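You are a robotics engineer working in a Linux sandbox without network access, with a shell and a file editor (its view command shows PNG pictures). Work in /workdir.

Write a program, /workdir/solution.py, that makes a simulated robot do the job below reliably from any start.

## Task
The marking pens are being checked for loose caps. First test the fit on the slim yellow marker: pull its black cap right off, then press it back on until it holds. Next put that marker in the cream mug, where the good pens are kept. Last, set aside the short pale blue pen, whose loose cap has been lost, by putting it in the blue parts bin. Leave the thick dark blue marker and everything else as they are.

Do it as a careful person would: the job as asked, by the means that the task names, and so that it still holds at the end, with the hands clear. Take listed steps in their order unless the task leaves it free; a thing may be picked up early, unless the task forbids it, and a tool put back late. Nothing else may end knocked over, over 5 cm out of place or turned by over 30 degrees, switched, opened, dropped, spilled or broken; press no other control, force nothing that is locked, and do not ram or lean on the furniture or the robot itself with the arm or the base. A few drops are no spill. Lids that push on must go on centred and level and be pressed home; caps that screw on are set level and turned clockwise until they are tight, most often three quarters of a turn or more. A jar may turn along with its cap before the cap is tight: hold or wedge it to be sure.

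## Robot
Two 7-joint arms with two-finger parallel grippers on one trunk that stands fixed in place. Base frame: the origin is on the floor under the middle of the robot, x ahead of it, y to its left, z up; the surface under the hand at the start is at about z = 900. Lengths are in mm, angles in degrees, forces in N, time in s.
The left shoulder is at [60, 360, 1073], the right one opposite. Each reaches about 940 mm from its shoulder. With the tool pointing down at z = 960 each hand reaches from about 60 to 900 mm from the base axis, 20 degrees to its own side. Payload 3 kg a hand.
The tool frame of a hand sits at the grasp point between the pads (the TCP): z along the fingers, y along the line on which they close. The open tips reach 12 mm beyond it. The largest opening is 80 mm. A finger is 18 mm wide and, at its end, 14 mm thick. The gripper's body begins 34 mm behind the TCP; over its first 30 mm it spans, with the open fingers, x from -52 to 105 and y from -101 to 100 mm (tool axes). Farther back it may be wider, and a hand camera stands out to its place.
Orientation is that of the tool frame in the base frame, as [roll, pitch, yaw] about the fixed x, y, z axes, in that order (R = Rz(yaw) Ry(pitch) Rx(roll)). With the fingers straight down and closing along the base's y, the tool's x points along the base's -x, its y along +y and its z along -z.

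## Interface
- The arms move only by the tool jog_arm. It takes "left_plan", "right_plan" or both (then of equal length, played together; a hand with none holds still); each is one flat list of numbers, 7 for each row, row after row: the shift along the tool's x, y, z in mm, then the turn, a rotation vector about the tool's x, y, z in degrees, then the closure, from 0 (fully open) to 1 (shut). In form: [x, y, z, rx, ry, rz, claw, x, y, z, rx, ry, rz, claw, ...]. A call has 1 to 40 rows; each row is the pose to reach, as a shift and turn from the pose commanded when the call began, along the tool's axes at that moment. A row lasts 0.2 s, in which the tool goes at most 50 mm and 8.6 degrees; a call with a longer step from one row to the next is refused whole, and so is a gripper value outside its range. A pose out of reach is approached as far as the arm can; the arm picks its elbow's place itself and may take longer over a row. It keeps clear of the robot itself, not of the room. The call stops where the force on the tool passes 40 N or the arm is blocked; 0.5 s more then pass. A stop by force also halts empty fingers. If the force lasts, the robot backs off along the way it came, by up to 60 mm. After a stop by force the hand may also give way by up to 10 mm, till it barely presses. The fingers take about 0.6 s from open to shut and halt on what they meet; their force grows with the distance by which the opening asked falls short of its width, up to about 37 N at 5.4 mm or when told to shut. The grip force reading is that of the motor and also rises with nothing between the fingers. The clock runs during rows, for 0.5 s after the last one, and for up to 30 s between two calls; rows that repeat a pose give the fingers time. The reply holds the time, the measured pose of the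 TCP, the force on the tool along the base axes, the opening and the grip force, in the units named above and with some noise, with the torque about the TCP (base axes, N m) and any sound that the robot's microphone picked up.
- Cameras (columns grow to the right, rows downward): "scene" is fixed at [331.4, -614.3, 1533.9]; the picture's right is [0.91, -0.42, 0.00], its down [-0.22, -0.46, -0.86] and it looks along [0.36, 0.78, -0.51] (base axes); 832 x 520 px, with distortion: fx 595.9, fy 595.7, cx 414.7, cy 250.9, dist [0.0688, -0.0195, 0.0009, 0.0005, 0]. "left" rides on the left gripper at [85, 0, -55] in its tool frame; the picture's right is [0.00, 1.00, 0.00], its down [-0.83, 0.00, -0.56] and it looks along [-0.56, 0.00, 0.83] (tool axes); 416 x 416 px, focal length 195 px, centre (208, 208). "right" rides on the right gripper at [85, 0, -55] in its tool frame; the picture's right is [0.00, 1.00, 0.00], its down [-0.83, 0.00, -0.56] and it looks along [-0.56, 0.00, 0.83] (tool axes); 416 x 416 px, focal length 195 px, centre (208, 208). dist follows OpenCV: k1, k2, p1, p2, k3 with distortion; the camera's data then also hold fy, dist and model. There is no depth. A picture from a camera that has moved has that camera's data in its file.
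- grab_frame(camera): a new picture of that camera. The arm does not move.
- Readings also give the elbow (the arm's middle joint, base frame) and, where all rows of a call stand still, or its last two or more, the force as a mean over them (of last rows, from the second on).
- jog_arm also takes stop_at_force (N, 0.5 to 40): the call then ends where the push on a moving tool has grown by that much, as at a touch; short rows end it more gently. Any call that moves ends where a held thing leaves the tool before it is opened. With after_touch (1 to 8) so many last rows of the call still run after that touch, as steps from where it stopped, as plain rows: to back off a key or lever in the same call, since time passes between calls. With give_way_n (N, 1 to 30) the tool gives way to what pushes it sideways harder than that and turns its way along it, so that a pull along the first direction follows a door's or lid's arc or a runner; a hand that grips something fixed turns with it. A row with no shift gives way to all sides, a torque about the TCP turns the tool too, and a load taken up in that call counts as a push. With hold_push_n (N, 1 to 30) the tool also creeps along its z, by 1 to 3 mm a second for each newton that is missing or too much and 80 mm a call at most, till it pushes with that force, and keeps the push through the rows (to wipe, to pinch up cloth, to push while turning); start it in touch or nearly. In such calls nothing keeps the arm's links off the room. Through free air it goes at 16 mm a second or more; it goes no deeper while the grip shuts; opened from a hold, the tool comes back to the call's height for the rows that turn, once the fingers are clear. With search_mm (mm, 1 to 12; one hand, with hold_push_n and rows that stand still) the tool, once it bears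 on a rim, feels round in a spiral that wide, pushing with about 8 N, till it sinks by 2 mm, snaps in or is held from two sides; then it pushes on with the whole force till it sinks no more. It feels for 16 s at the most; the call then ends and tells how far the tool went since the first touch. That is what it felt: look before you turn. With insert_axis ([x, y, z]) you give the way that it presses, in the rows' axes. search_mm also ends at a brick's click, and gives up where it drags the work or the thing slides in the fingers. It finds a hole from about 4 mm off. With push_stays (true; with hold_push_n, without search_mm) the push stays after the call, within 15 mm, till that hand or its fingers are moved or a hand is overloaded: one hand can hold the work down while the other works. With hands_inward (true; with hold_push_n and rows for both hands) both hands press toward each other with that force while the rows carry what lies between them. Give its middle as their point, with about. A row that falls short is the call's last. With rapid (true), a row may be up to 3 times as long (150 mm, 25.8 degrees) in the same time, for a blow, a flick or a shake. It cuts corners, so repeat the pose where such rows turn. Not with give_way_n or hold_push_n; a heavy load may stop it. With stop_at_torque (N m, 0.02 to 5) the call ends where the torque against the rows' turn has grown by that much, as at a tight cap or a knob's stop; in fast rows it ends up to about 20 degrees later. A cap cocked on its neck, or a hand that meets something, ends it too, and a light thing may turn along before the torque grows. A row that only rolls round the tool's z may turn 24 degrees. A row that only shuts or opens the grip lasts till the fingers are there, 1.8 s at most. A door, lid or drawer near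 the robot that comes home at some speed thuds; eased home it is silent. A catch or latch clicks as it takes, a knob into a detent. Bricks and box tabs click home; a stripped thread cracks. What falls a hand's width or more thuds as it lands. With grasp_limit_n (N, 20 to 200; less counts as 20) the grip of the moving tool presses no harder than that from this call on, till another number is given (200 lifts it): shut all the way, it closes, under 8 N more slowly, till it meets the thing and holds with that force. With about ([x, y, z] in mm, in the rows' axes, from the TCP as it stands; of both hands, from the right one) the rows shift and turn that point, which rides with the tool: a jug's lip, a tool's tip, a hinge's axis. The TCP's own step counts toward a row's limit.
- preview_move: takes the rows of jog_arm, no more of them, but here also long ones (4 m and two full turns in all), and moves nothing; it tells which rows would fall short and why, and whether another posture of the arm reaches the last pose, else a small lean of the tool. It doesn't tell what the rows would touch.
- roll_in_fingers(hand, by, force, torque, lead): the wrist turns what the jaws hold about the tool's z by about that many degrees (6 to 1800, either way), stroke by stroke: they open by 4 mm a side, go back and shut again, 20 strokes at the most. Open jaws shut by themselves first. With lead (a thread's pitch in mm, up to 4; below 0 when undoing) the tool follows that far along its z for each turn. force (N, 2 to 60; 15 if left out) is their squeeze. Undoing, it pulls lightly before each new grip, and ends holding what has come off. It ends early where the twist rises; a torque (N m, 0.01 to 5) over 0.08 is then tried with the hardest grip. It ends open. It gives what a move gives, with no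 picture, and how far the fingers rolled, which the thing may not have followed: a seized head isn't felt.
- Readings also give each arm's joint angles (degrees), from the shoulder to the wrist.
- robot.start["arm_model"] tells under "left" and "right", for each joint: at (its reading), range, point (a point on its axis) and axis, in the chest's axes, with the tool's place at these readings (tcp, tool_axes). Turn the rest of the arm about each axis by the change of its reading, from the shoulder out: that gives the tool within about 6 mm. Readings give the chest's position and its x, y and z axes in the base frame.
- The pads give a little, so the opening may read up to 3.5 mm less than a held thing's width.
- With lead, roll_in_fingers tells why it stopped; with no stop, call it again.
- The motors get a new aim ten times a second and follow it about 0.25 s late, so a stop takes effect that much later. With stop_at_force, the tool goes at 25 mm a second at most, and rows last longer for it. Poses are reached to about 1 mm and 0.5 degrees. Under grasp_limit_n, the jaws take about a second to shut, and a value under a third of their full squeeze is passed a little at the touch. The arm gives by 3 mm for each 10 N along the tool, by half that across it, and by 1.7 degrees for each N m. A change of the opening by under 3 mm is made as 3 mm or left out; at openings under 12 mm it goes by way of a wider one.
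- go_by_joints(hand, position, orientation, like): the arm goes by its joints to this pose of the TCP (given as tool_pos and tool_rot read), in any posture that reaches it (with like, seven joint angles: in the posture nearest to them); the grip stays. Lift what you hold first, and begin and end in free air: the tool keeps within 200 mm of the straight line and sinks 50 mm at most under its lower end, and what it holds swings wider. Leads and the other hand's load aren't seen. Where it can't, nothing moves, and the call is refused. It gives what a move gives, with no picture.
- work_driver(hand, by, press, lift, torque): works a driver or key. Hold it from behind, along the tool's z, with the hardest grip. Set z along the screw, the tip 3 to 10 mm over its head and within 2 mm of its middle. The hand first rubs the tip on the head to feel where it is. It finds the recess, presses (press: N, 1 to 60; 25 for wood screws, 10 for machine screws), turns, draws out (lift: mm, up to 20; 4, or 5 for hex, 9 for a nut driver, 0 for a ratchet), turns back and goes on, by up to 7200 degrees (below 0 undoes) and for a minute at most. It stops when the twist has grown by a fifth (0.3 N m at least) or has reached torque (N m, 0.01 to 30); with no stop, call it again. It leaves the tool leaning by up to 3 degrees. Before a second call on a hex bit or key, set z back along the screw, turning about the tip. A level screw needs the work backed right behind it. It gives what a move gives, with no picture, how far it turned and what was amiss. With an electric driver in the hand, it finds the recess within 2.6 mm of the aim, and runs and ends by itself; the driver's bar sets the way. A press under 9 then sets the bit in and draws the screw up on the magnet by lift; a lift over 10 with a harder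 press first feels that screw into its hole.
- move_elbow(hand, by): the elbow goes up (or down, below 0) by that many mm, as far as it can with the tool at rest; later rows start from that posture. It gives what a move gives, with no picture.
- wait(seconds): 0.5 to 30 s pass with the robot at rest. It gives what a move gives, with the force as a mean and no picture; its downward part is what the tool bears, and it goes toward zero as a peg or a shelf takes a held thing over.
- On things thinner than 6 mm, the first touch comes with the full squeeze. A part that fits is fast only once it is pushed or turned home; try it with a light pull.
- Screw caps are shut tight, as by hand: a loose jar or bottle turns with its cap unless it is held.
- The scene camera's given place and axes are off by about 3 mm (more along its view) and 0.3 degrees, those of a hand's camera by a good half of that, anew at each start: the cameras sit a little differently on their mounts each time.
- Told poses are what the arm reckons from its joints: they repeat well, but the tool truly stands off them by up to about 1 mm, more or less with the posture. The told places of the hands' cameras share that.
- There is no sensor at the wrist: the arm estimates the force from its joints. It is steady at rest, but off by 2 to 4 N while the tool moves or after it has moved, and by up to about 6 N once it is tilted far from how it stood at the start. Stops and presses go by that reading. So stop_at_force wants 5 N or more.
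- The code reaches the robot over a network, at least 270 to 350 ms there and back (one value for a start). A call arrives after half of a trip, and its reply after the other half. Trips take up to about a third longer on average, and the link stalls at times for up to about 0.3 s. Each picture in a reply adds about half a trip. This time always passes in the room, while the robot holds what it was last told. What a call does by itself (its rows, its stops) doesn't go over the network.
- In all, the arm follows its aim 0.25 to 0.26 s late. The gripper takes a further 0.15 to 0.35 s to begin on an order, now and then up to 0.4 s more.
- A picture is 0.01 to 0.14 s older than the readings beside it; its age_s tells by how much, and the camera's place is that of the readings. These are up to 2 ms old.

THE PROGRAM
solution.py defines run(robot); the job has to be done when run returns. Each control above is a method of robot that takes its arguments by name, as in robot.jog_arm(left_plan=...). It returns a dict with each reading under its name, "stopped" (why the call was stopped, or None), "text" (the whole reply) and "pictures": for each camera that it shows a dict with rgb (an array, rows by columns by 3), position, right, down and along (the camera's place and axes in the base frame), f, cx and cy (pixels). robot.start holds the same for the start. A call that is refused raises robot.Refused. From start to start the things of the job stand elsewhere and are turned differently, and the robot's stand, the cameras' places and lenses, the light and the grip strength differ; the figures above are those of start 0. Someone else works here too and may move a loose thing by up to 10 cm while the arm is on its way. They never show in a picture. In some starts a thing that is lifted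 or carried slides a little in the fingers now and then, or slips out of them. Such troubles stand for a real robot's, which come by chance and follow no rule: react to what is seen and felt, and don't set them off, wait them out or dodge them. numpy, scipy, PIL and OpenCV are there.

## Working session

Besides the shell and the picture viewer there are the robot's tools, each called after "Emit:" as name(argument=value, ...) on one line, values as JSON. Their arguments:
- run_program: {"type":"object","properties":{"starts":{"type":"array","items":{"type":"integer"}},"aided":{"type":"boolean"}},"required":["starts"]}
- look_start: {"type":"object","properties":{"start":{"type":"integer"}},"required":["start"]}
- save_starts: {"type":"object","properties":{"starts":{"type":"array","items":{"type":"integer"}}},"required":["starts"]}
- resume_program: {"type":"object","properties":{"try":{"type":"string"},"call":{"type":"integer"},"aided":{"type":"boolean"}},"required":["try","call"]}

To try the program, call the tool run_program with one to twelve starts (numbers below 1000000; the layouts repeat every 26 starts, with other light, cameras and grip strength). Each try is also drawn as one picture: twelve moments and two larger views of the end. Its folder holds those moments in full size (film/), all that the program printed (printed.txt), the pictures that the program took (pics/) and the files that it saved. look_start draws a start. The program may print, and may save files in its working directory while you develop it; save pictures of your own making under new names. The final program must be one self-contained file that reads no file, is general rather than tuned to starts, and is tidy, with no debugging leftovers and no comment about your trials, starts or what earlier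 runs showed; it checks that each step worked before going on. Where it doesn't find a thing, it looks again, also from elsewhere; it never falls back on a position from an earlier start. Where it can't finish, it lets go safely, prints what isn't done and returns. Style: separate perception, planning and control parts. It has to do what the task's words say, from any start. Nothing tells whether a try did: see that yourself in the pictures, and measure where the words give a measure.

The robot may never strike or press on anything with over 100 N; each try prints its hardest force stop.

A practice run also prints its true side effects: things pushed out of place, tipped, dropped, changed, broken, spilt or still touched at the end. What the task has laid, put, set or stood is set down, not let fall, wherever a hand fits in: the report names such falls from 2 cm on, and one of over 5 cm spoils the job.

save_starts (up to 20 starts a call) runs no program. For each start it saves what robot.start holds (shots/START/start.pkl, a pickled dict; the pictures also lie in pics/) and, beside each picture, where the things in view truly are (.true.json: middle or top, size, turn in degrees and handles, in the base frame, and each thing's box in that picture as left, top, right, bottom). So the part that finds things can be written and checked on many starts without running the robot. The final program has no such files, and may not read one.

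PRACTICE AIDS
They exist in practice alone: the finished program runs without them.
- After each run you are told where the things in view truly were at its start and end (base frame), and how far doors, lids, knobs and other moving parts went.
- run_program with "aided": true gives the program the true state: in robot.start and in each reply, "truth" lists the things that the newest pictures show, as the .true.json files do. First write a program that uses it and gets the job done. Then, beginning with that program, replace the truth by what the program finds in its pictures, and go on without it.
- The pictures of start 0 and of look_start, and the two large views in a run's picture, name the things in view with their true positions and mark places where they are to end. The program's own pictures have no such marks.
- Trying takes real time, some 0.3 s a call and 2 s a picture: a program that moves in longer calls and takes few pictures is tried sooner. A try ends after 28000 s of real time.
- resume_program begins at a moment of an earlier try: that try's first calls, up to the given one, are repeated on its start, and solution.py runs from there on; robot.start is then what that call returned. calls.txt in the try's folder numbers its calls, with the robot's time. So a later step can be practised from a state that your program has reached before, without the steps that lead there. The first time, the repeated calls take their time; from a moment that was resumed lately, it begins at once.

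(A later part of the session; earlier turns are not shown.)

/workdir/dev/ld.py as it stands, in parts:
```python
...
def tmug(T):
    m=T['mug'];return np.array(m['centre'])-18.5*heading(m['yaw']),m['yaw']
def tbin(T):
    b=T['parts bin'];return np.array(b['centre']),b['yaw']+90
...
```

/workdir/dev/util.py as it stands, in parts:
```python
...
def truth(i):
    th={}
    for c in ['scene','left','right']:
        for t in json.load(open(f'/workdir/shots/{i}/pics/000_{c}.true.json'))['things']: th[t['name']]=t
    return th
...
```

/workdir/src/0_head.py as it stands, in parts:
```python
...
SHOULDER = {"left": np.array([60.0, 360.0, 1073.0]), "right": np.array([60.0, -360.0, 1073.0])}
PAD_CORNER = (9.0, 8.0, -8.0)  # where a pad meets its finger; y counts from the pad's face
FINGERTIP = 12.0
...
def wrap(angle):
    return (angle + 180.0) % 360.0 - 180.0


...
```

```bash
cd /workdir && cat dev/ld.py dev/t1.py dev/t3.py dev/t5.py dev/base.py dev/opt2.py
```

```text
import sys,time,glob;sys.path.insert(0,'/workdir/dev')
from util import load,truth,pickle,json
exec(''.join(open(f).read() for f in sorted(glob.glob('/workdir/src/*.py'))))
cv2.setNumThreads(1)
np.set_printoptions(precision=1,suppress=True,linewidth=170)
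def hand(st,c): return None if c=='scene' else Hand(np.array(st[c+'_tool_pos']),Rotation.from_euler('xyz',st[c+'_tool_rot'],degrees=True).as_matrix(),st[c+'_grip_width'])
def calib(d):
    C={}
    for c,p in d['pictures'].items():
        v=View(p,hand(d,c));C[c]=(v.gains,np.zeros(3) if c=='scene' else find_mount_error(v))
    return C
def sviews(i):
    d=load(i);C=calib(d);return {c:View(p,hand(d,c),*C[c]) for c,p in d['pictures'].items()}
def tmug(T):
    m=T['mug'];return np.array(m['centre'])-18.5*heading(m['yaw']),m['yaw']
def tbin(T):
    b=T['parts bin'];return np.array(b['centre']),b['yaw']+90
def perr(pen,kind,T):
    t=T['bullet marker' if kind is MARKER else 'flux pen'];d=pen.centre-t['centre']
    return np.array([d@pen.axis,d@np.cross(UP,pen.axis),bearing(pen.axis)])
def rviews(run):
    i=int(run.split('start')[1]);out=[]
    f=f'/workdir/runs/{run}/start.pkl'
    C=calib(pickle.load(open(f,'rb')) if glob.glob(f) else load(i))
    for f in sorted(glob.glob(f'/workdir/runs/{run}/p*.pkl')):
        d=pickle.load(open(f,'rb'));c=f.split('_')[-1][:-4]
        v=View(d['pic'],hand(d['state'],c),*C[c]);v.T=dict(truth(i%26));v.T.update({t['name']:t for t in d['truth'] or []});v.name=f.split('/')[-1][:-4];v.state=d['state'];out.append(v)
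    return out
from ld import *
for i in map(int,sys.argv[1:]):
    t0=time.time();V=sviews(i);T=truth(i);vs=list(V.values());s=f'{i:2d} '
    for k in (MARKER,FLUX_PEN):
        pl=locate_pen(vs,k);s+=f'{k.colour[0]}{len(pl)}({"".join(str(len(find_pens(v,k))) for v in vs)}) {perr(pl[0],k,T).round() if pl else None} '
    m=find_mug(vs);c,y=tmug(T);s+=f'mug {(m.centre-c)[:2].round()} {wrap(m.yaw-y):.0f} q{fit_mug(vs,m.centre,())[1]:.2f} ' if m else 'NOMUG '
    b=find_bin(vs);c,y=tbin(T);s+=f'bin {(b.centre-c)[:2].round()} {wrap(b.yaw-y):.0f} q{fit_bin(vs,(*b.centre[:2],b.yaw),())[1]:.2f}' if b else 'NOBIN'
    print(s.replace('. ',' ').replace('.]',']'),f'{time.time()-t0:.1f}s',flush=True)
from ld import *
vs=[]
for i in range(26):
    for c,v in sviews(i).items(): v.T=truth(i);v.name=f's{i}{c}';vs.append(v)
R={r[-2:]:rviews(r.split('/')[-1]) for r in sorted(glob.glob('../runs/007*'))}
for k in(MARKER,FLUX_PEN):
    n=0;F=[]
    for v in vs+sum(R.values(),[]):
        for q,p in find_pens(v,k):
            if np.linalg.norm(perr(p,k,v.T)[:2])<30:n+=1
            else:F.append((v.name,round(float(q),2),p.centre[:2].round().tolist()))
    print(k.name,n,F)
f=lambda a:str(np.round(a,1)).replace('. ',' ').replace('.]',']')
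for r,V in R.items():
    s=r+' '
    for v,k in[(V[6],MARKER),(V[7],FLUX_PEN),(V[8],FLUX_PEN),(V[9],FLUX_PEN)]:
        p=find_pens(v,k);s+=(f(perr(p[0][1],k,v.T))+f'{p[0][0]:.1f} ' if p else 'None ')
    T=V[0].T;c,y=tmug(T)
    m=find_mug(V[:3]);s+=f'| mug {f((m.centre-c)[:2])}{wrap(m.yaw-y):.0f} '
    m,q=fit_mug([V[3]],m.centre);s+=f'{f((m-c)[:2])}{q:.1f} '
    c,y=tbin(T);b=find_bin(V[:3]);s+=f'| bin {f(np.r_[(b.centre-c)[:2],wrap(b.yaw-y)])} '
    for w in([V[4]],[V[5]],V[4:6]):
        b2,q=fit_bin(w,(*b.centre[:2],b.yaw));b2=orient_bin(w,b2);s+=f(np.r_[(b2.centre-c)[:2],wrap(b2.yaw-y)])
    print(s)
from ld import *
E=[];M=[]
for i in range(26):
    d=load(i)
    for c in('left','right'):
        v=View(d['pictures'][c],hand(d,c));E.append(find_mount_error(v));M.append(np.r_[(v.position-v.hand.position)@v.hand.rotation,v.focal[0],v.axes[2]@v.hand.rotation*100])
E=np.array(E);print(E.mean(0).round(2),E.std(0),abs(E).max(0),(abs(E).sum(1)==0).sum());print(np.min(M,0),np.max(M,0))
import numpy as np, pickle
from scipy.spatial.transform import Rotation as Ro
def unit(v):
    v=np.asarray(v,float); return v/np.linalg.norm(v)
def frame(z,x):
    z=unit(z); x=np.asarray(x,float); x=unit(x-(x@z)*z); return np.c_[x,np.cross(z,x),z]
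class Arms:
    def __init__(s,robot):
        s.r=robot; s.last=robot.start; s.claw={h:(0. if robot.start[h+'_grip_width']>70 else 1.) for h in('left','right')}; s.n=0
    def pose(s,h):
        return np.array(s.last[h+'_tool_pos']),Ro.from_euler('xyz',s.last[h+'_tool_rot'],degrees=True).as_matrix()
    def show(s,tag):
        l=s.last
        print(tag,'t',l['time_s'],'stop',l['stopped'])
        for h in('left','right'):
            p,R=s.pose(h)
            print('   ',h,l[h+'_tool_pos'],'Ftool',np.round(R.T@l[h+'_contact_force'],1),'T',np.round(R.T@l[h+'_ft_torque'],2),'w',l[h+'_grip_width'],l[h+'_finger_force'],'q',np.round(l[h+'_joint angles']))
        ex=[x for x in l['text'].split('\n') if not x.startswith(('left j','right j','left_','right_','chest','time_s'))]
        if ex: print('   ',ex)
    def jog(s,plans,**k):
        s.last=s.r.jog_arm(**{h+'_plan':[float(v) for r in rows for v in r] for h,rows in plans.items()},**k)
        for h,rows in plans.items(): s.claw[h]=rows[-1][6]
        return s.last
    def move(s,goals,step=35,turn=7,**k):
        d={}
        n=2
        for h,(p,R) in goals.items():
            p0,R0=s.pose(h)
            d[h]=np.r_[R0.T@(np.asarray(p)-p0),Ro.from_matrix(R0.T@R).as_rotvec(degrees=True)]
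            n=max(n,int(np.ceil(np.linalg.norm(d[h][:3])/step)),int(np.ceil(np.linalg.norm(d[h][3:])/turn)))
        return s.jog({h:[list(v*(i+1)/n)+[s.claw[h]] for i in range(n)] for h,v in d.items()},**k)
    def grip(s,h,c,**k):
        return s.jog({h:[[0]*6+[c]]*3},**k)
    def pic(s,c):
        r=s.r.grab_frame(camera=c); s.n+=1
        p=r['pictures'][c]
        pickle.dump({'pic':p,'truth':r.get('truth'),'state':{k:v for k,v in s.last.items() if k not in('pictures',)}},open(f'p{s.n:02d}_{c}.pkl','wb'))
        return r
import sys;sys.path.insert(0,'dev')
from util import *
import time
def box(lo,hi,s=3):
    ax=[np.linspace(a,b,int((b-a)/s)+2) for a,b in zip(lo,hi)]
    g=np.stack(np.meshgrid(*ax,indexing='ij'),-1).reshape(-1,3)
    return g[((g==lo)|(g==hi)).any(1)]
def tube(r,z0,z1,s=3):
    a,z=np.meshgrid(np.arange(0,2*np.pi,s/r),np.arange(z0,z1+.1,s));return np.c_[r*np.cos(a.ravel()),r*np.sin(a.ravel()),z.ravel()]
Ry=lambda a:Ro.from_euler('y',a,degrees=True).as_matrix()
HAND=np.vstack([box([-20,-101,-100],[20,101,-34]),box([-53,-17,-80],[-31,17,-43]),box([-13,-13,-13],[13,13,13])@Ry(-34).T+[88,0,-63],
  box([-30,-5,-5],[30,5,5])@Ry(-23).T+[54,0,-81],box([-10,-34,-10],[10,34,12]),box([-11,-44,-34],[11,44,-18]),tube(45,-200,-100)])
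CELL=2.;N=150
def zmap(Rb,pen,c,mug=None):
    P=np.vstack([HAND,pen])@Rb.T
    P=P[P[:,2]<135]
    ij=np.round(P[:,:2]/CELL).astype(int)+N
    depth=np.full((2*N+1,2*N+1),-500,np.float32);np.maximum.at(depth,(ij[:,0],ij[:,1]),-P[:,2].astype(np.float32))
    us=np.arange(-55,56);vs=np.arange(-35,36)
    z=np.full((len(us),len(vs)),903.5+depth.max(),np.float32)
    for u0,u1,v0,v1,top in [(-117.5,117.5,71,75,1025),(-117.5,117.5,-75,-71,1025),(113,117.5,-75,75,1025),(102,117.5,-75,75,1015),(-117.5,-113,-75,75,975),(-117.5,-113,60,75,1025),(-117.5,-113,-75,-60,1025)]+([(mug[0]-36,mug[0]+36,mug[1]-36,mug[1]+36,1003)] if mug is not None and abs(mug).max()<220 else []):
        a0,a1,b0,b1=[int(round(x/CELL)) for x in (u0-c,u1+c,v0-c,v1+c)]
        D=cv2.dilate(depth,np.ones((a1-a0+1,b1-b0+1),np.uint8),anchor=(0,0))
        z=np.maximum(z,top+c+D[np.ix_(np.clip(a0-us+N,0,2*N),np.clip(b0-vs+N,0,2*N))])
    return us*CELL,vs*CELL,z
def solve(i,sh,c,free,grip=0,WM=712):
    T=truth(i);t=T['parts bin'];C=np.array(t['centre']);an=np.radians(t['yaw']+90);C[2]=0
    B=Ro.from_euler('z',an).as_matrix()
    m=T['mug'];mc=np.array(m['centre'])-18*np.array([np.cos(np.radians(m['yaw'])),np.sin(np.radians(m['yaw'])),0]);mug=((mc-C)@B)[:2]
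    S=(np.array([60,sh,1073.])-C)@B
    def ev(x):
        a,b,roll,al=x
        Rb=(Ro.from_rotvec([b,-a,0],degrees=True)*Ro.from_euler('z',roll,degrees=True)*Ro.from_euler('x',np.pi)).as_matrix()
        pen=np.vstack([tube(11,0,57-grip),tube(4,57-grip,77-grip)])@Ry(al).T
        u,v,z=zmap(Rb,pen,c,mug)
        U,V=np.meshgrid(u,v,indexing='ij')
        F=np.stack([U,V,z],-1)-207*Rb[:,2]-S;ax=F@Rb[:,2];W=np.hypot(ax,np.sqrt((F*F).sum(-1)-ax*ax)-88)
        d=Rb@Ry(al)[:,2]
        h=z+d[2]*(38.5-grip)-914
        f=h+np.maximum(0,W-WM)*3+1000*((abs(U+d[0]*38)>100)|(abs(V+d[1]*38)>60))
        k=np.unravel_index(f.argmin(),f.shape)
        return f[k]+.05*np.hypot(a,b),h[k],W[k],U[k],V[k]
    rad=-S[:2]/np.linalg.norm(S[:2]);rng=np.random.default_rng(0)
    c0=[np.r_[rad*t,r,0] for t in(10,25,40) for r in range(0,360,15)]
    c0=sorted(c0,key=lambda x:ev(x)[0])[:5]
    best=[]
    for x in c0:
        f=ev(x)[0]
        for k in range(110):
            y=x+rng.normal(size=4)*[1,1,1,2*free]*(9 if k<50 else 3);g=ev(y)[0]
            if g<f:x,f=y,g
        best.append((f,x))
    f,x=min(best,key=lambda b:b[0]);_,h,W,u,v=ev(x)
    return f'{h:3.0f} W{W:4.0f} uv {u:4.0f} {v:4.0f} tilt {x[0]:3.0f} {x[1]:3.0f} roll {x[2]:4.0f} al {x[3]:3.0f}'
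if __name__=='__main__':
  cv2.setNumThreads(1)
  for i in map(int,sys.argv[1:]):
    t=truth(i)['parts bin']
    print(i,t['centre'][:2],t['yaw'],'L',solve(i,360,4,0),'| R',solve(i,-360,4,0),'| Lf',solve(i,360,4,1),flush=True)
```

```bash
cd /workdir && cat dev/e5.py dev/util.py dev/mont.py; nproc; cat runs/006_start0/printed.txt | head -120; cat runs/006_start0/calls.txt | head -60
```

```text
def run(robot):
    A=Arms(robot)
    T={t['name']:t for t in robot.start['truth']}
    def down(yaw,tilt=0,lean=0):
        return (Ro.from_rotvec(tilt*np.array([np.sin(np.radians(lean)),-np.cos(np.radians(lean)),0]),degrees=True)*Ro.from_euler('z',yaw,degrees=True)*Ro.from_euler('y',180,degrees=True)).as_matrix()
    A.move({'left':([540,260,1220],down(0,10)),'right':([540,-120,1220],down(0,10))})
    A.pic('left');A.pic('right');A.pic('scene')
    m=T['mug'];mc=np.array(m['centre'])-18*np.array([np.cos(np.radians(m['yaw'])),np.sin(np.radians(m['yaw'])),0])
    b=np.array(T['parts bin']['centre'])
    A.move({'left':([mc[0],mc[1],1110],down(-20)),'right':([480,-300,1220],down(0))});A.pic('left')
    d=unit([b[0]-60,b[1]-360,0]);az=np.degrees(np.arctan2(d[1],d[0]))
    A.move({'left':(np.r_[b[:2]-d[:2]*170,1240],down(az,8,az))});A.pic('left')
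    A.move({'left':([480,330,1220],down(0))})
    d=unit([b[0]-60,b[1]+360,0]);az=np.degrees(np.arctan2(d[1],d[0]))
    A.move({'right':(np.r_[b[:2]-d[:2]*220,1240],down(az,12,az))});A.pic('right')
    c=np.array(T['bullet marker']['centre'])
    A.move({'right':([c[0]-10,c[1],1030],down(25))});A.pic('right')
    c=np.array(T['flux pen']['centre'])
    A.move({'right':([c[0],c[1],1030],down(29))});A.pic('right')
    A.move({'right':([c[0],c[1],1030],down(120))})
    A.move({'right':([c[0],c[1],950],down(209))});A.pic('right')
    A.move({'right':([c[0],c[1],914],down(209))},step=10,stop_at_force=8);A.pic('right')
    A.move({'right':([c[0],c[1],1030],down(209))})
import pickle,numpy as np,cv2,json
from scipy.spatial.transform import Rotation as Ro
def load(i): return pickle.load(open(f'/workdir/shots/{i}/start.pkl','rb'))
def truth(i):
    th={}
    for c in ['scene','left','right']:
        for t in json.load(open(f'/workdir/shots/{i}/pics/000_{c}.true.json'))['things']: th[t['name']]=t
    return th
def proj(p,P):
    P=np.atleast_2d(P)-np.array(p['position'])
    x=P@np.array(p['right']);y=P@np.array(p['down']);z=P@np.array(p['along'])
    x=x/z;y=y/z
    if 'dist' in p:
        k1,k2,p1,p2,k3=p['dist'];r=x*x+y*y;s=1+k1*r+k2*r*r+k3*r**3
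        x,y=x*s+2*p1*x*y+p2*(r+2*x*x),y*s+p1*(r+2*y*y)+2*p2*x*y
    return np.c_[p['f']*x+p['cx'],p.get('fy',p['f'])*y+p['cy']]
def R(r): return Ro.from_euler('xyz',r,degrees=True).as_matrix()
import sys,cv2,numpy as np,glob
# mont.py rundir ncols names...
d=sys.argv[1];n=int(sys.argv[2])
names=sys.argv[3:]
fs=[f'{d}/pics/{x}.png' for x in names] if names else [f for f in sorted(glob.glob(d+'/pics/*.png')) if 'scene' not in f and '/000' not in f]
ims=[]
for f in fs:
    im=cv2.imread(f)
    if im.shape[0]!=416: im=cv2.resize(im,(666,416))[:,125:541]
    im=im.copy();cv2.putText(im,f.split('/')[-1][:-4],(4,410),0,.5,(0,255,255));ims.append(im)
while len(ims)%n: ims.append(ims[0]*0)
cv2.imwrite('/workdir/dev/z.png',np.vstack([np.hstack(ims[i:i+n]) for i in range(0,len(ims),n)]))
2
pen t 103.8 stop None
    left [499.4, 299.1, 1199.6] Ftool [ 2.2  0.1 -0.4] T [ 0.03 -0.18  0.07] w 31.9 0.1 q [ 22. -22. -12. 122.  -5.  79. -33.]
    right [641.4, -112.0, 912.6] Ftool [ 0.5  0.7 -1.9] T [-0.04  0.25  0.14] w 22.4 37.0 q [ -17.   34.   45.  107.  -30.   52. -167.]
V t 110.7 stop None
    left [479.8, 75.0, 1191.8] Ftool [ 0.3 -1.1 -0.1] T [ 0.02  0.06 -0.09] w 0.0 28.6 q [ 50. -22. -24. 132.  40.  54. -84.]
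    right [480.5, -41.4, 1079.3] Ftool [-0.2 -1.5 -1.2] T [ 0.19 -0.52 -0.23] w 22.4 37.4 q [ -30.  -18.   54.  135.   71.   59. -107.]
at t 118.0 stop None
    left [479.8, -10.3, 1106.3] Ftool [-0.   0.4  0.3] T [ 0.21  0.06 -0.15] w 44.0 0.1 q [ 56.  -9. -21. 132.  54.  41. -92.]
    right [480.6, -40.9, 1079.3] Ftool [ 0.  -1.2 -1. ] T [ 0.17 -0.56 -0.18] w 22.1 37.0 q [ -30.  -18.   54.  135.   71.   59. -107.]
grip t 120.4 stop None
    left [480.3, -10.0, 1106.5] Ftool [-0.6  0.9  0.9] T [ 0.17  0.06 -0.1 ] w 22.7 36.6 q [ 56.  -9. -21. 132.  54.  41. -92.]
    right [480.4, -40.9, 1079.3] Ftool [-0.3 -0.3 -0.8] T [ 0.17 -0.58 -0.16] w 22.1 37.3 q [ -30.  -18.   54.  135.   71.   59. -108.]
side t 127.8 stop None
    left [520.2, 200.3, 1129.7] Ftool [-1.8 -0.9  0.5] T [-0.17  0.22 -0.05] w 22.7 37.0 q [ 25. -13.  -5. 124.  -1.  69.  20.]
    right [520.3, -37.3, 1224.8] Ftool [ 0.3 -1.  -1.6] T [-0.16 -0.72 -0.14] w 48.3 0.0 q [-31. -18.  46. 121.  72.  73. -99.]
over t 140.5 stop None
    left [834.7, 69.4, 1119.5] Ftool [-0.2 -0.1  0.7] T [-0.02 -0.    0.06] w 21.6 37.4 q [ 26.  48.  -8.  45.  -1.  68. -68.]
    right [451.4, -299.9, 1199.7] Ftool [-0.9 -0.9 -1. ] T [ 0.02 -0.    0.26] w 48.3 0.1 q [-56. -48.  45. 127.  32.  92. -22.]
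low t 145.7 stop None
    left [834.8, 69.7, 1019.9] Ftool [ 0.5  2.  -0. ] T [ 0.22 -0.02  0.07] w 21.6 37.4 q [ 27.  48.  -8.  61.  -2.  54. -67.]
    right [451.2, -299.8, 1199.8] Ftool [-1.  -0.5 -1.4] T [ 0.06 -0.01  0.22] w 48.3 0.1 q [-56. -48.  45. 127.  32.  92. -22.]
[{'name': 'flux pen', 'centre': [847.0, 69.0, 985.0], 'size': [21.0, 24.0, 77.0], 'yaw': 107.0, 'tilt': 160, 'foot_top_z': [943.0, 1026.0]}]
drop t 148.9 stop None
    left [834.8, 69.7, 1020.2] Ftool [0.7 1.9 0. ] T [ 0.21 -0.04  0.06] w 32.4 0.0 q [ 26.  47.  -8.  61.  -2.  54. -67.]
    right [451.2, -299.8, 1199.8] Ftool [-1.1 -0.6 -1.5] T [ 0.07 -0.01  0.23] w 48.3 0.0 q [-56. -48.  45. 127.  32.  92. -22.]
    ['heard: thud']
1 0.2 s preview_move
2 3.4 s jog_arm
3 3.8 s grab_frame
4 5.7 s jog_arm
5 7.3 s jog_arm
6 7.6 s grab_frame
7 9.8 s jog_arm
8 11.6 s jog_arm
9 11.9 s grab_frame
10 14.0 s jog_arm
11 14.3 s grab_frame
12 18.4 s jog_arm
13 18.7 s grab_frame
14 19.2 s grab_frame
15 19.6 s grab_frame
16 21.6 s jog_arm
17 23.4 s jog_arm
18 23.7 s grab_frame
19 26.3 s jog_arm
20 26.6 s grab_frame
21 27.0 s grab_frame
22 29.0 s jog_arm
23 29.3 s grab_frame
24 29.8 s grab_frame
25 31.4 s jog_arm
26 32.8 s jog_arm
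27 34.2 s jog_arm
28 35.6 s jog_arm
29 37.0 s jog_arm
30 38.5 s jog_arm
31 39.9 s jog_arm
32 40.1 s grab_frame
33 40.6 s grab_frame
34 41.1 s grab_frame
35 43.4 s jog_arm
36 44.8 s jog_arm
37 46.2 s jog_arm
38 47.6 s jog_arm
39 49.0 s jog_arm
40 50.4 s jog_arm
41 51.9 s jog_arm
42 53.3 s jog_arm
43 54.7 s jog_arm
44 56.1 s jog_arm
45 57.5 s jog_arm
46 58.8 s wait
47 60.3 s jog_arm
48 62.1 s jog_arm
49 63.3 s jog_arm
50 63.6 s grab_frame
51 64.1 s grab_frame
52 67.6 s jog_arm
53 67.9 s grab_frame
54 68.4 s grab_frame
55 69.9 s jog_arm
56 70.2 s grab_frame
57 72.2 s jog_arm
58 72.5 s grab_frame
59 74.9 s jog_arm
60 75.2 s grab_frame
```

View /workdir/start0/pics/000_scene.png

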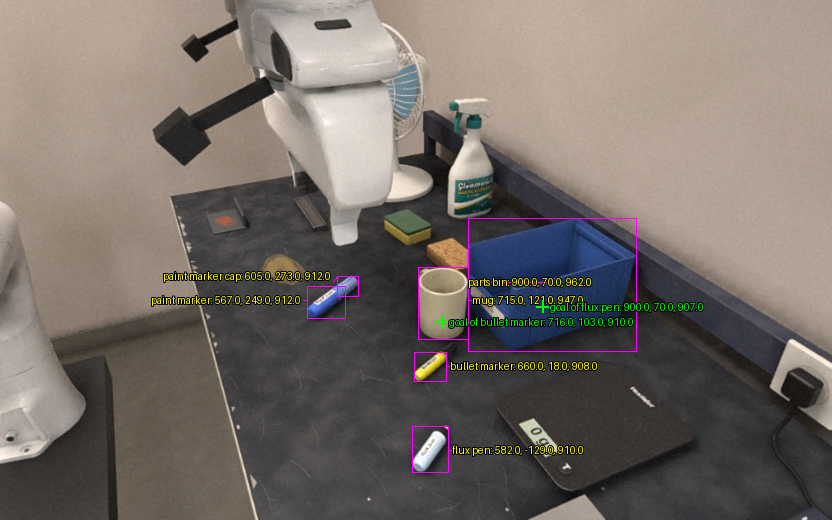

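```bash
cd /workdir/dev && cat > t6.py <<'E'
from ld import *
for i in range(26):
    T=truth(i);m,my=tmug(T);b,by=tbin(T)
    g=lambda n:np.round(T[n]['centre'][:2]).astype(int).tolist() if n in T else None
    print(i,'mk',g('bullet marker'),'pen',g('flux pen'),'mug',m[:2].round().tolist(),round(my),'bin',b[:2].tolist(),wrap(by),'paint',g('paint marker'),T['paint marker']['yaw'] if 'paint marker' in T else None, 'rel mug',(m-T['bullet marker']['centre'])[:2].round().tolist())
print(truth(0))
E
python3 t6.py; sed -i 's/PAD_CORNER = (9.0, 8.0, -8.0)/PAD_CORNER = (11.1, 8.0, -6.1)/' ../src/0_head.py; python3 t5.py
```

```text
0 mk [660, 18] pen [582, -129] mug [716.0, 103.0] 93 bin [900.0, 70.0] 0.0 paint [567, 249] -91.0 rel mug [56.0, 85.0]
1 mk [610, 18] pen [532, -129] mug [535.0, 143.0] -175 bin [839.0, 43.0] 22.0 paint [517, 249] -91.0 rel mug [-75.0, 125.0]
2 mk [610, 18] pen [532, -129] mug [557.0, 134.0] 172 bin [817.0, 103.0] -7.0 paint [517, 249] -91.0 rel mug [-53.0, 116.0]
3 mk [610, -32] pen [532, -179] mug [680.0, 182.0] 98 bin [850.0, 20.0] 0.0 paint [517, 199] -91.0 rel mug [70.0, 214.0]
4 mk [610, -32] pen [532, -179] mug [644.0, 128.0] -85 bin [837.0, -3.0] 13.0 paint [517, 199] -91.0 rel mug [34.0, 160.0]
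5 mk [610, 68] pen [532, -79] mug [643.0, 168.0] 82 bin [852.0, 80.0] -7.0 paint [517, 299] -91.0 rel mug [33.0, 100.0]
6 mk [610, 18] pen [532, -129] mug [551.0, 143.0] -26 bin [834.0, 67.0] 6.0 paint [517, 249] -91.0 rel mug [-59.0, 125.0]
7 mk [660, 18] pen [582, -129] mug [636.0, 370.0] 5 bin [875.0, 36.0] -171.0 paint [567, 249] -91.0 rel mug [-24.0, 352.0]
8 mk [660, -32] pen [582, -179] mug [601.0, 364.0] 153 bin [892.0, 54.0] -179.0 paint [567, 199] -91.0 rel mug [-59.0, 396.0]
9 mk [660, -32] pen [582, -179] mug [599.0, 86.0] -15 bin [885.0, 10.0] -21.0 paint [567, 199] -91.0 rel mug [-61.0, 118.0]
10 mk [660, 68] pen [582, -79] mug [543.0, 180.0] -19 bin [900.0, 120.0] 0.0 paint [567, 299] -91.0 rel mug [-117.0, 112.0]
11 mk [610, -32] pen [532, -179] mug [617.0, 325.0] 129 bin [832.0, 18.0] -90.0 paint [517, 199] -91.0 rel mug [7.0, 357.0]
12 mk [660, 18] pen [582, -129] mug [648.0, 388.0] 4 bin [887.0, 47.0] 16.0 paint [567, 249] -91.0 rel mug [-12.0, 370.0]
13 mk [660, 18] pen [582, -129] mug [734.0, 277.0] -168 bin [932.0, 61.0] -79.0 paint [567, 249] -91.0 rel mug [74.0, 259.0]
14 mk [660, 18] pen [582, -129] mug [502.0, 109.0] -66 bin [900.0, 70.0] 0.0 paint [567, 249] -91.0 rel mug [-158.0, 91.0]
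15 mk [710, 18] pen [632, -129] mug [702.0, 370.0] 116 bin [937.0, 70.0] 165.0 paint [617, 249] -91.0 rel mug [-8.0, 352.0]
16 mk [660, 68] pen [582, -79] mug [610.0, 203.0] -1 bin [869.0, 143.0] 15.0 paint [567, 299] -91.0 rel mug [-50.0, 135.0]
17 mk [610, -32] pen [532, -179] mug [499.0, 329.0] -159 bin [818.0, 19.0] -30.0 paint [517, 199] -91.0 rel mug [-111.0, 361.0]
18 mk [610, 68] pen [532, -79] mug [673.0, 299.0] -121 bin [850.0, 120.0] 0.0 paint [517, 299] -91.0 rel mug [63.0, 231.0]
19 mk [660, -32] pen [582, -179] mug [582.0, 91.0] -152 bin [867.0, 46.0] -16.0 paint [567, 199] -91.0 rel mug [-78.0, 123.0]
20 mk [660, 68] pen [582, -79] mug [702.0, 200.0] -1 bin [956.0, 99.0] -93.0 paint [567, 299] -91.0 rel mug [42.0, 132.0]
21 mk [710, 68] pen [632, -79] mug [702.0, 457.0] -116 bin [902.0, 100.0] 92.0 paint [617, 299] -91.0 rel mug [-8.0, 389.0]
22 mk [610, 68] pen [532, -79] mug [607.0, 458.0] -148 bin [850.0, 120.0] 0.0 paint [517, 299] -91.0 rel mug [-3.0, 390.0]
23 mk [660, 18] pen [582, -129] mug [704.0, 144.0] 90 bin [900.0, 70.0] 0.0 paint [567, 249] -91.0 rel mug [44.0, 126.0]
24 mk [660, 18] pen [582, -129] mug [640.0, 367.0] 141 bin [887.0, 69.0] 90.0 paint [567, 249] -91.0 rel mug [-20.0, 349.0]
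25 mk [610, 18] pen [532, -129] mug [685.0, 223.0] 98 bin [845.0, 57.0] 14.0 paint [517, 249] -91.0 rel mug [75.0, 205.0]
{'bullet marker': {'name': 'bullet marker', 'centre': [660.0, 18.0, 908.0], 'size': [17.0, 19.0, 87.0], 'yaw': -90.0, 'tilt': 90, 'foot_top_z': [900.0, 917.0], 'box': [277, 186, 288, 207]}, 'mug': {'name': 'mug', 'centre': [715.0, 121.0, 947.0], 'size': [116.0, 78.0, 95.0], 'yaw': 93.0, 'tilt': 0, 'foot_top_z': [900.0, 995.0], 'handles': [[713.0, 174.0, 955.0]], 'box': [294, 204, 343, 245]}, 'flux pen': {'name': 'flux pen', 'centre': [582.0, -129.0, 910.0], 'size': [21.0, 24.0, 77.0], 'yaw': -67.0, 'tilt': 90, 'foot_top_z': [900.0, 921.0], 'box': [224, 162, 242, 187]}, 'parts bin': {'name': 'parts bin', 'centre': [900.0, 70.0, 962.0], 'size': [150.0, 235.0, 125.0], 'yaw': -90.0, 'tilt': 0, 'foot_top_z': [900.0, 1025.0], 'handles': [[786.0, 70.0, 965.0]], 'box': [258, 231, 332, 306]}, 'paint marker': {'name': 'paint marker', 'centre': [567.0, 249.0, 912.0], 'size': [24.0, 28.0, 110.0], 'yaw': -91.0, 'tilt': 90, 'foot_top_z': [900.0, 924.0], 'box': [372, 150, 388, 180]}, 'paint marker cap': {'name': 'paint marker cap', 'centre': [605.0, 273.0, 912.0], 'size': [24.0, 24.0, 41.0], 'yaw': -136.0, 'tilt': 90, 'foot_top_z': [900.0, 924.0], 'box': [376, 177, 389, 191]}}
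[-0.  -0.1 -0. ] [1.3 1.2 2.1] [3.7 2.7 4.2] 0
[ 83.5  -1.5 -56.  195.3 -56.5  -0.2  82.5] [ 86.6   1.4 -54.8 195.3 -56.1   0.2  82.8]
```

```bash
cd /workdir/dev && python3 t3.py; python3 mont.py ../runs/007_start9 4; ls ../runs/007_start9/pics
```

```text
yellow marker 153 [('s5scene', 0.41, [747.0, 445.0]), ('p02_right', 0.39, [857.0, 440.0])]
pale blue pen 128 [('s3right', 0.42, [857.0, -473.0]), ('s9left', 0.43, [923.0, -497.0]), ('s11right', 0.45, [865.0, -474.0]), ('s14right', 0.37, [915.0, -436.0]), ('s14left', 0.6, [920.0, -447.0]), ('s15scene', 0.41, [854.0, -439.0]), ('s15right', 0.5, [961.0, -425.0]), ('s17right', 0.38, [866.0, -480.0]), ('s20right', 0.51, [911.0, -376.0]), ('s21right', 0.57, [963.0, -384.0]), ('p05_left', 0.43, [1055.0, 508.0]), ('p02_right', 0.35, [968.0, -434.0]), ('p02_right', 0.44, [980.0, -382.0])]
10 [-12.8   0   25.1]0.9 [-10.1   0   33.7]1.0 [-16.1   1.5  33.5]0.7 [-22.8   1.5  33.5]0.5 | mug [ 0.3 -4.4]-1 [-3.1  1.2]0.6 | bin [ 3  -4.6  0 ] [0.2 1  0 ][-0.4 -2.4  0 ][ 0.2 -0.1 -0.4]
11 [-13.6   2   24.6]0.8 [-10.8   2.1  33.9]1.0 [-19.4  -0.5  33.2]0.6 [-24.2  -0.4  33.9]0.5 | mug [-7.8  3.7]-1 [0.7 2 ]0.5 | bin [-0.1  0.6  0.1] [-0.6  0   0.1][-1.2 -0.6  0.1][-0.6  0   0.1]
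13 [-14.6   1.1  25.5]0.7 [-11.1   0.2  33.4]1.0 [-15.2  -2.3  33.2]0.6 [-20.1  -2.3  33.7]0.4 | mug [-6.3 -4.2]4 [-1.8  2 ]0.5 | bin [ 0.2 -4.7 -0.9] [ 1.9 -4.1 -0.1][-0.3 -2.4  0.2][ 0.8 -3  -0.1]
15 [-13.7  -0.4  24.8]0.8 [-11.1   0.1  33.8]1.0 [-13.1   0.9  33 ]0.7 [-18.7   1   33.6]0.4 | mug [-5.4 -3.7]0 [-2  -1.5]0.5 | bin [-0.9 -2.2 -2.4] [ 0.8  0.1 -0.1][ 0.2 -2.2 -0.1][ 0.8 -1.6 -0.5]
17 [-12.7  -0.3  25.3]0.8 [-10.1  -0.7  34 ]1.0 [-10.1   0.6  33.7]0.6 None | mug [-0.4 -3.3]-57 [1.3 2.4]0.5 | bin [ 1.2 -1   0.5] [ 2.4 -0.4  0.5][ 4.1 -1.6  0.1][ 2.4 -1   0.1]
t2 [-14   -0.2  24.9]0.8 [-11.7   0.1  33.7]1.0 [-16.8  -3.2  33.1]0.7 [-22.5  -3.1  33.7]0.4 | mug [ 2.2 -0.5]4 [0.6 1.2]0.6 | bin [ 1.3 -1.5  0.8] [ 0.8 -0.9  0.4][-0.4 -2.6  0.4][ 0.2 -1.5  0 ]
20 [-13.7  -0.8  24.7]0.8 [-11.2  -0.4  33.6]1.0 [-14.2  -0.1  33.1]0.6 [-21   -0   33.9]0.4 | mug [-2.6  1.2]5 [-3.2  1.2]0.6 | bin [-5.8  1.9 -1.4] [-0.7 -0.3  0.1][-1.2 -3.1  0.1][-0.7 -0.9  0.1]
21 [-12.8   0.4  25.1]0.9 [-10.4   0.2  33.8]1.0 [-16.3   2.2  33.5]0.6 [-19.5   2.4  34 ]0.4 | mug [2.3 8.9]4 [1.7 2.7]0.5 | bin [ 3.7  4.4 -0.9] [ 0.9  2.8 -0.5][ 2   1.6 -0.1][ 1.4  2.2 -0.5]
t8 [-14.1   0.2  23.9]0.8 [-11.7   0.4  33.1]1.0 [-18.3  -0.5  32.8]0.6 [-22.9  -0.6  33.1]0.4 | mug [2.5 0.9]-1 [-1.5 -0.2]0.6 | bin [ 0.5 -3.1 -0.4] [-0.1  3.7  0.8][-0.6 -4.2  0 ][ 0.5 -0.8 -0.8]
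t9 [-13.7   0.9  24 ]0.8 [-10.9   1   33.7]1.0 [-22.3  -2.5  34.2]0.5 None | mug [-1.9 -0.7]-1 [0.9 3.2]0.5 | bin [3.3 3.6 3.1] [1.1 0.8 0.5][-0.1 -0.4  0.1][0.5 0.2 0.1]
000_left.json
000_left.png
000_right.json
000_right.png
000_scene.json
000_scene.png
002_left.json
002_left.png
003_right.json
003_right.png
004_scene.json
004_scene.png
006_left.json
006_left.png
009_left.json
009_left.png
013_right.json
013_right.png
015_right.json
015_right.png
018_right.json
018_right.png
022_right.json
022_right.png
024_right.json
024_right.png
```

View /workdir/dev/z.png

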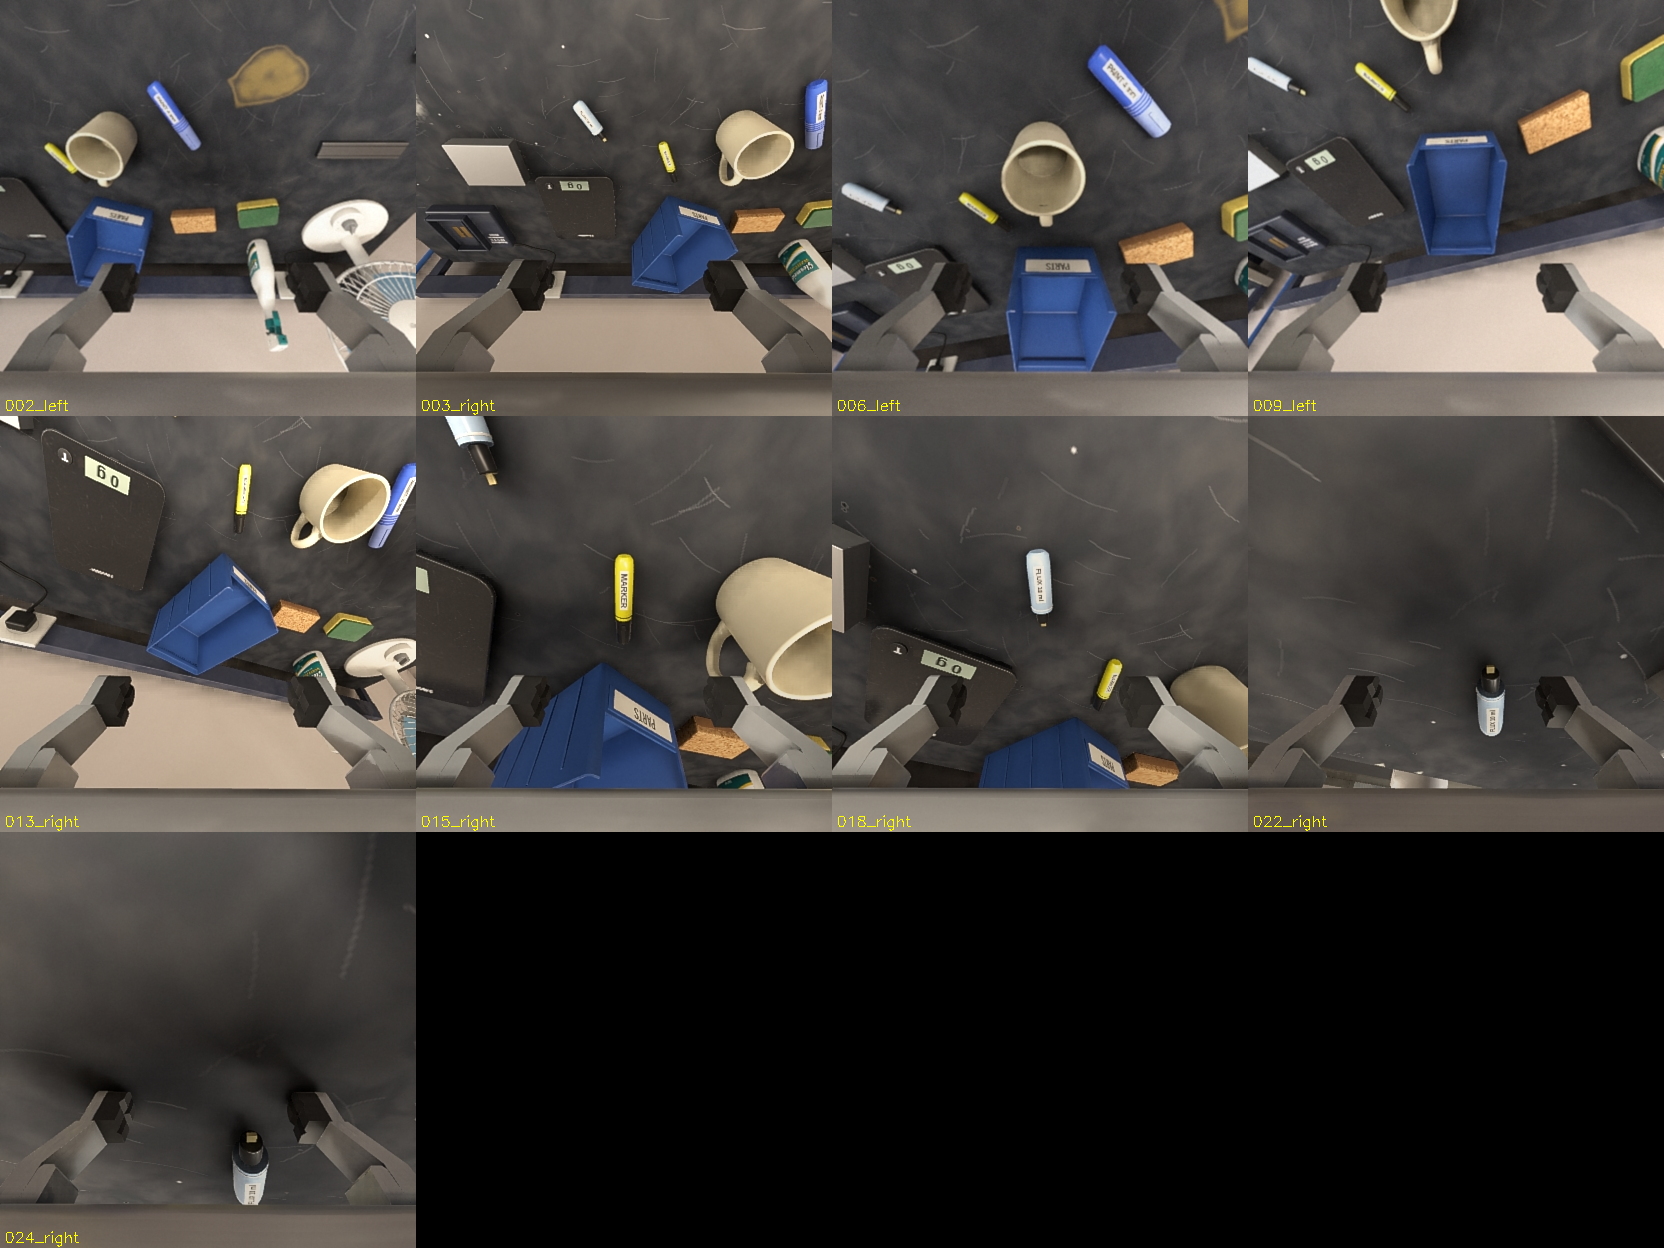

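```bash
cd /workdir/dev && ls ../runs/006_start0/pics | grep png | tr '\n' ' '; python3 mont.py ../runs/006_start0 5
```

```text
095_right.png 098_right.png 102_left.png 103_right.png 107_left.png 109_left.png 114_right.png 117_right.png 119_right.png 123_left.png 125_left.png 128_left.png 129_scene.png 130_left.png 133_left.png 
```

View /workdir/dev/z.png

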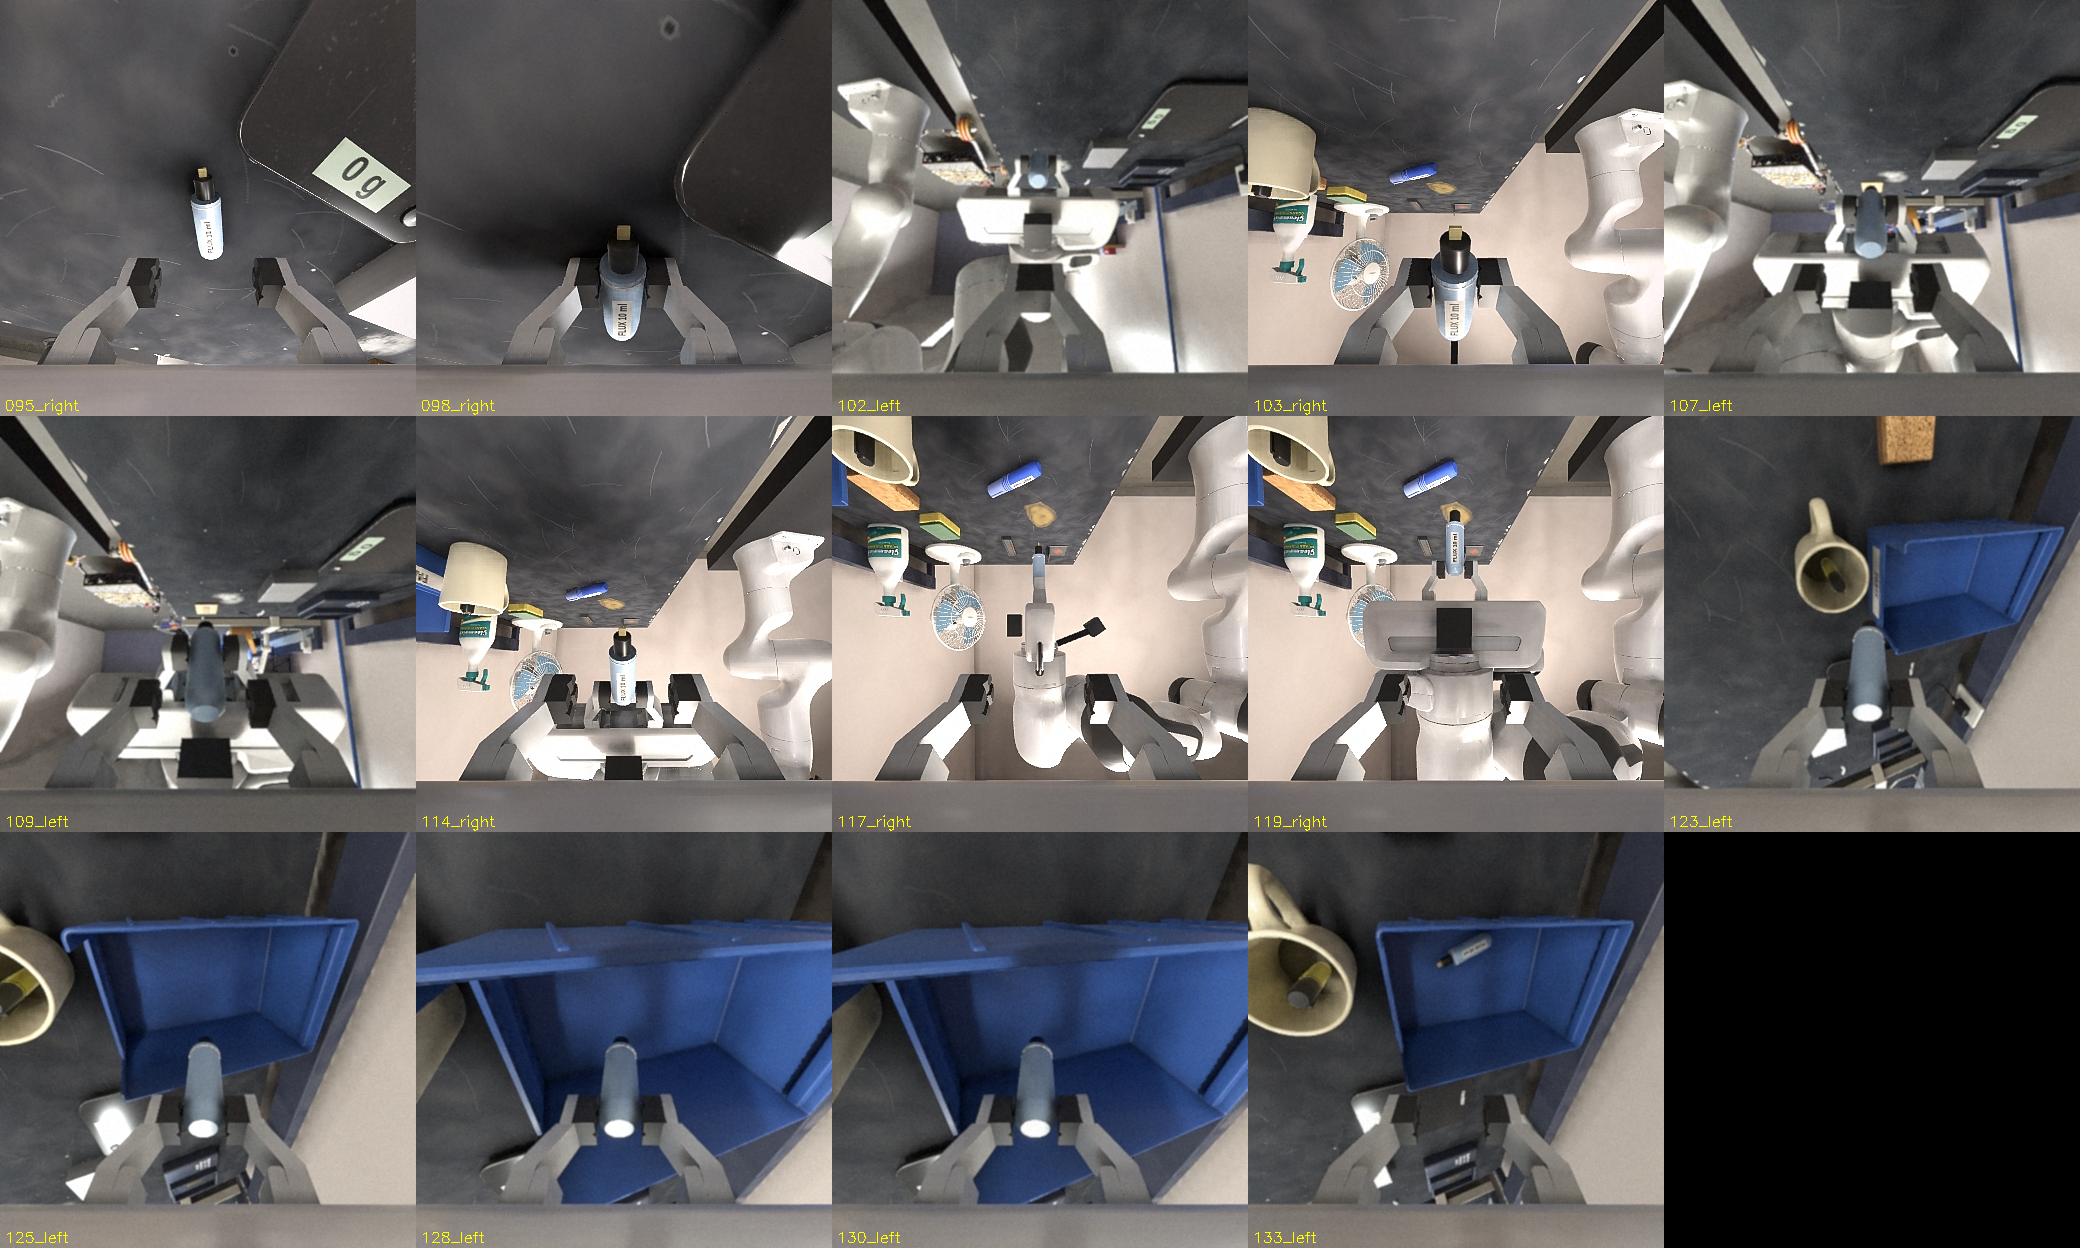

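```bash
cd /workdir && cat dev/e3.py | head -60; cut -c1-110 runs/005_start0/printed.txt | grep -v "^\[" | awk 'NR<=95' | sed 's/ T \[.*//' | paste - - - 2>/dev/null | head -0; python3 - <<'E'
import re
t=open('/workdir/runs/005_start0/printed.txt').read()
t=re.sub(r' T \[.*?\]','',t);t=re.sub(r' q \[.*?\]','',t);t=re.sub(r'\n    ',' | ',t);t=re.sub(r' +',' ',t)
print('\n'.join(l[:230] for l in t.split('\n')[:45]))
E
```

```text
def run(robot):
    A=Arms(robot); A.last=robot.wait(seconds=0.5)
    A.grip('right',0.4)
    a=np.array([np.cos(np.radians(29)),np.sin(np.radians(29)),0])
    g=np.array([638,-114,913.])-a*8
    RP=frame([0,0,-1],-a)
    A.move({'right':(g+[0,0,60],RP)}); A.pic('right')
    A.move({'right':(g,RP)},step=20); A.grip('right',1); A.show('pen'); A.pic('right')
    A.move({'right':(g+[0,0,200],RP)})
    d=unit([780,400,0]); th=np.radians(35)
    RB=frame(d*np.sin(th)+np.array([0,0,-np.cos(th)]),np.cross([0,0,1],d))
    A.move({'right':(np.array([650,-100,1150.]),RB)})
    A.move({'right':(np.array([830,60,1130.]),RB)})
    A.move({'right':(np.array([850,60,1080.]),RB)},step=10,stop_at_force=8); A.show('low')
    A.grip('right',0.4); A.show('drop'); A.pic('right')
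    A.move({'right':(np.array([750,0,1200.]),RB)}); A.pic('right')
pen t 98.2 stop None | left [499.3, 299.1, 1199.6] Ftool [-0.8 0.5 -1.8] w 31.9 0.0 | right [631.2, -118.0, 912.9] Ftool [-0.7 0.6 -1.3] w 22.1 36.8
low t 109.5 stop None | left [499.4, 299.1, 1199.5] Ftool [-0.1 0.1 -0.3] w 31.9 0.0 | right [849.8, 59.9, 1080.1] Ftool [-0.3 0.9 -1.8] w 22.1 36.8
drop t 111.3 stop None | left [499.4, 299.1, 1199.6] Ftool [ 0.1 0.2 -0.1] w 31.9 0.0 | right [849.9, 59.9, 1080.4] Ftool [-0.5 1. -1.7] w 48.3 0.0 | ['heard: thud']
```

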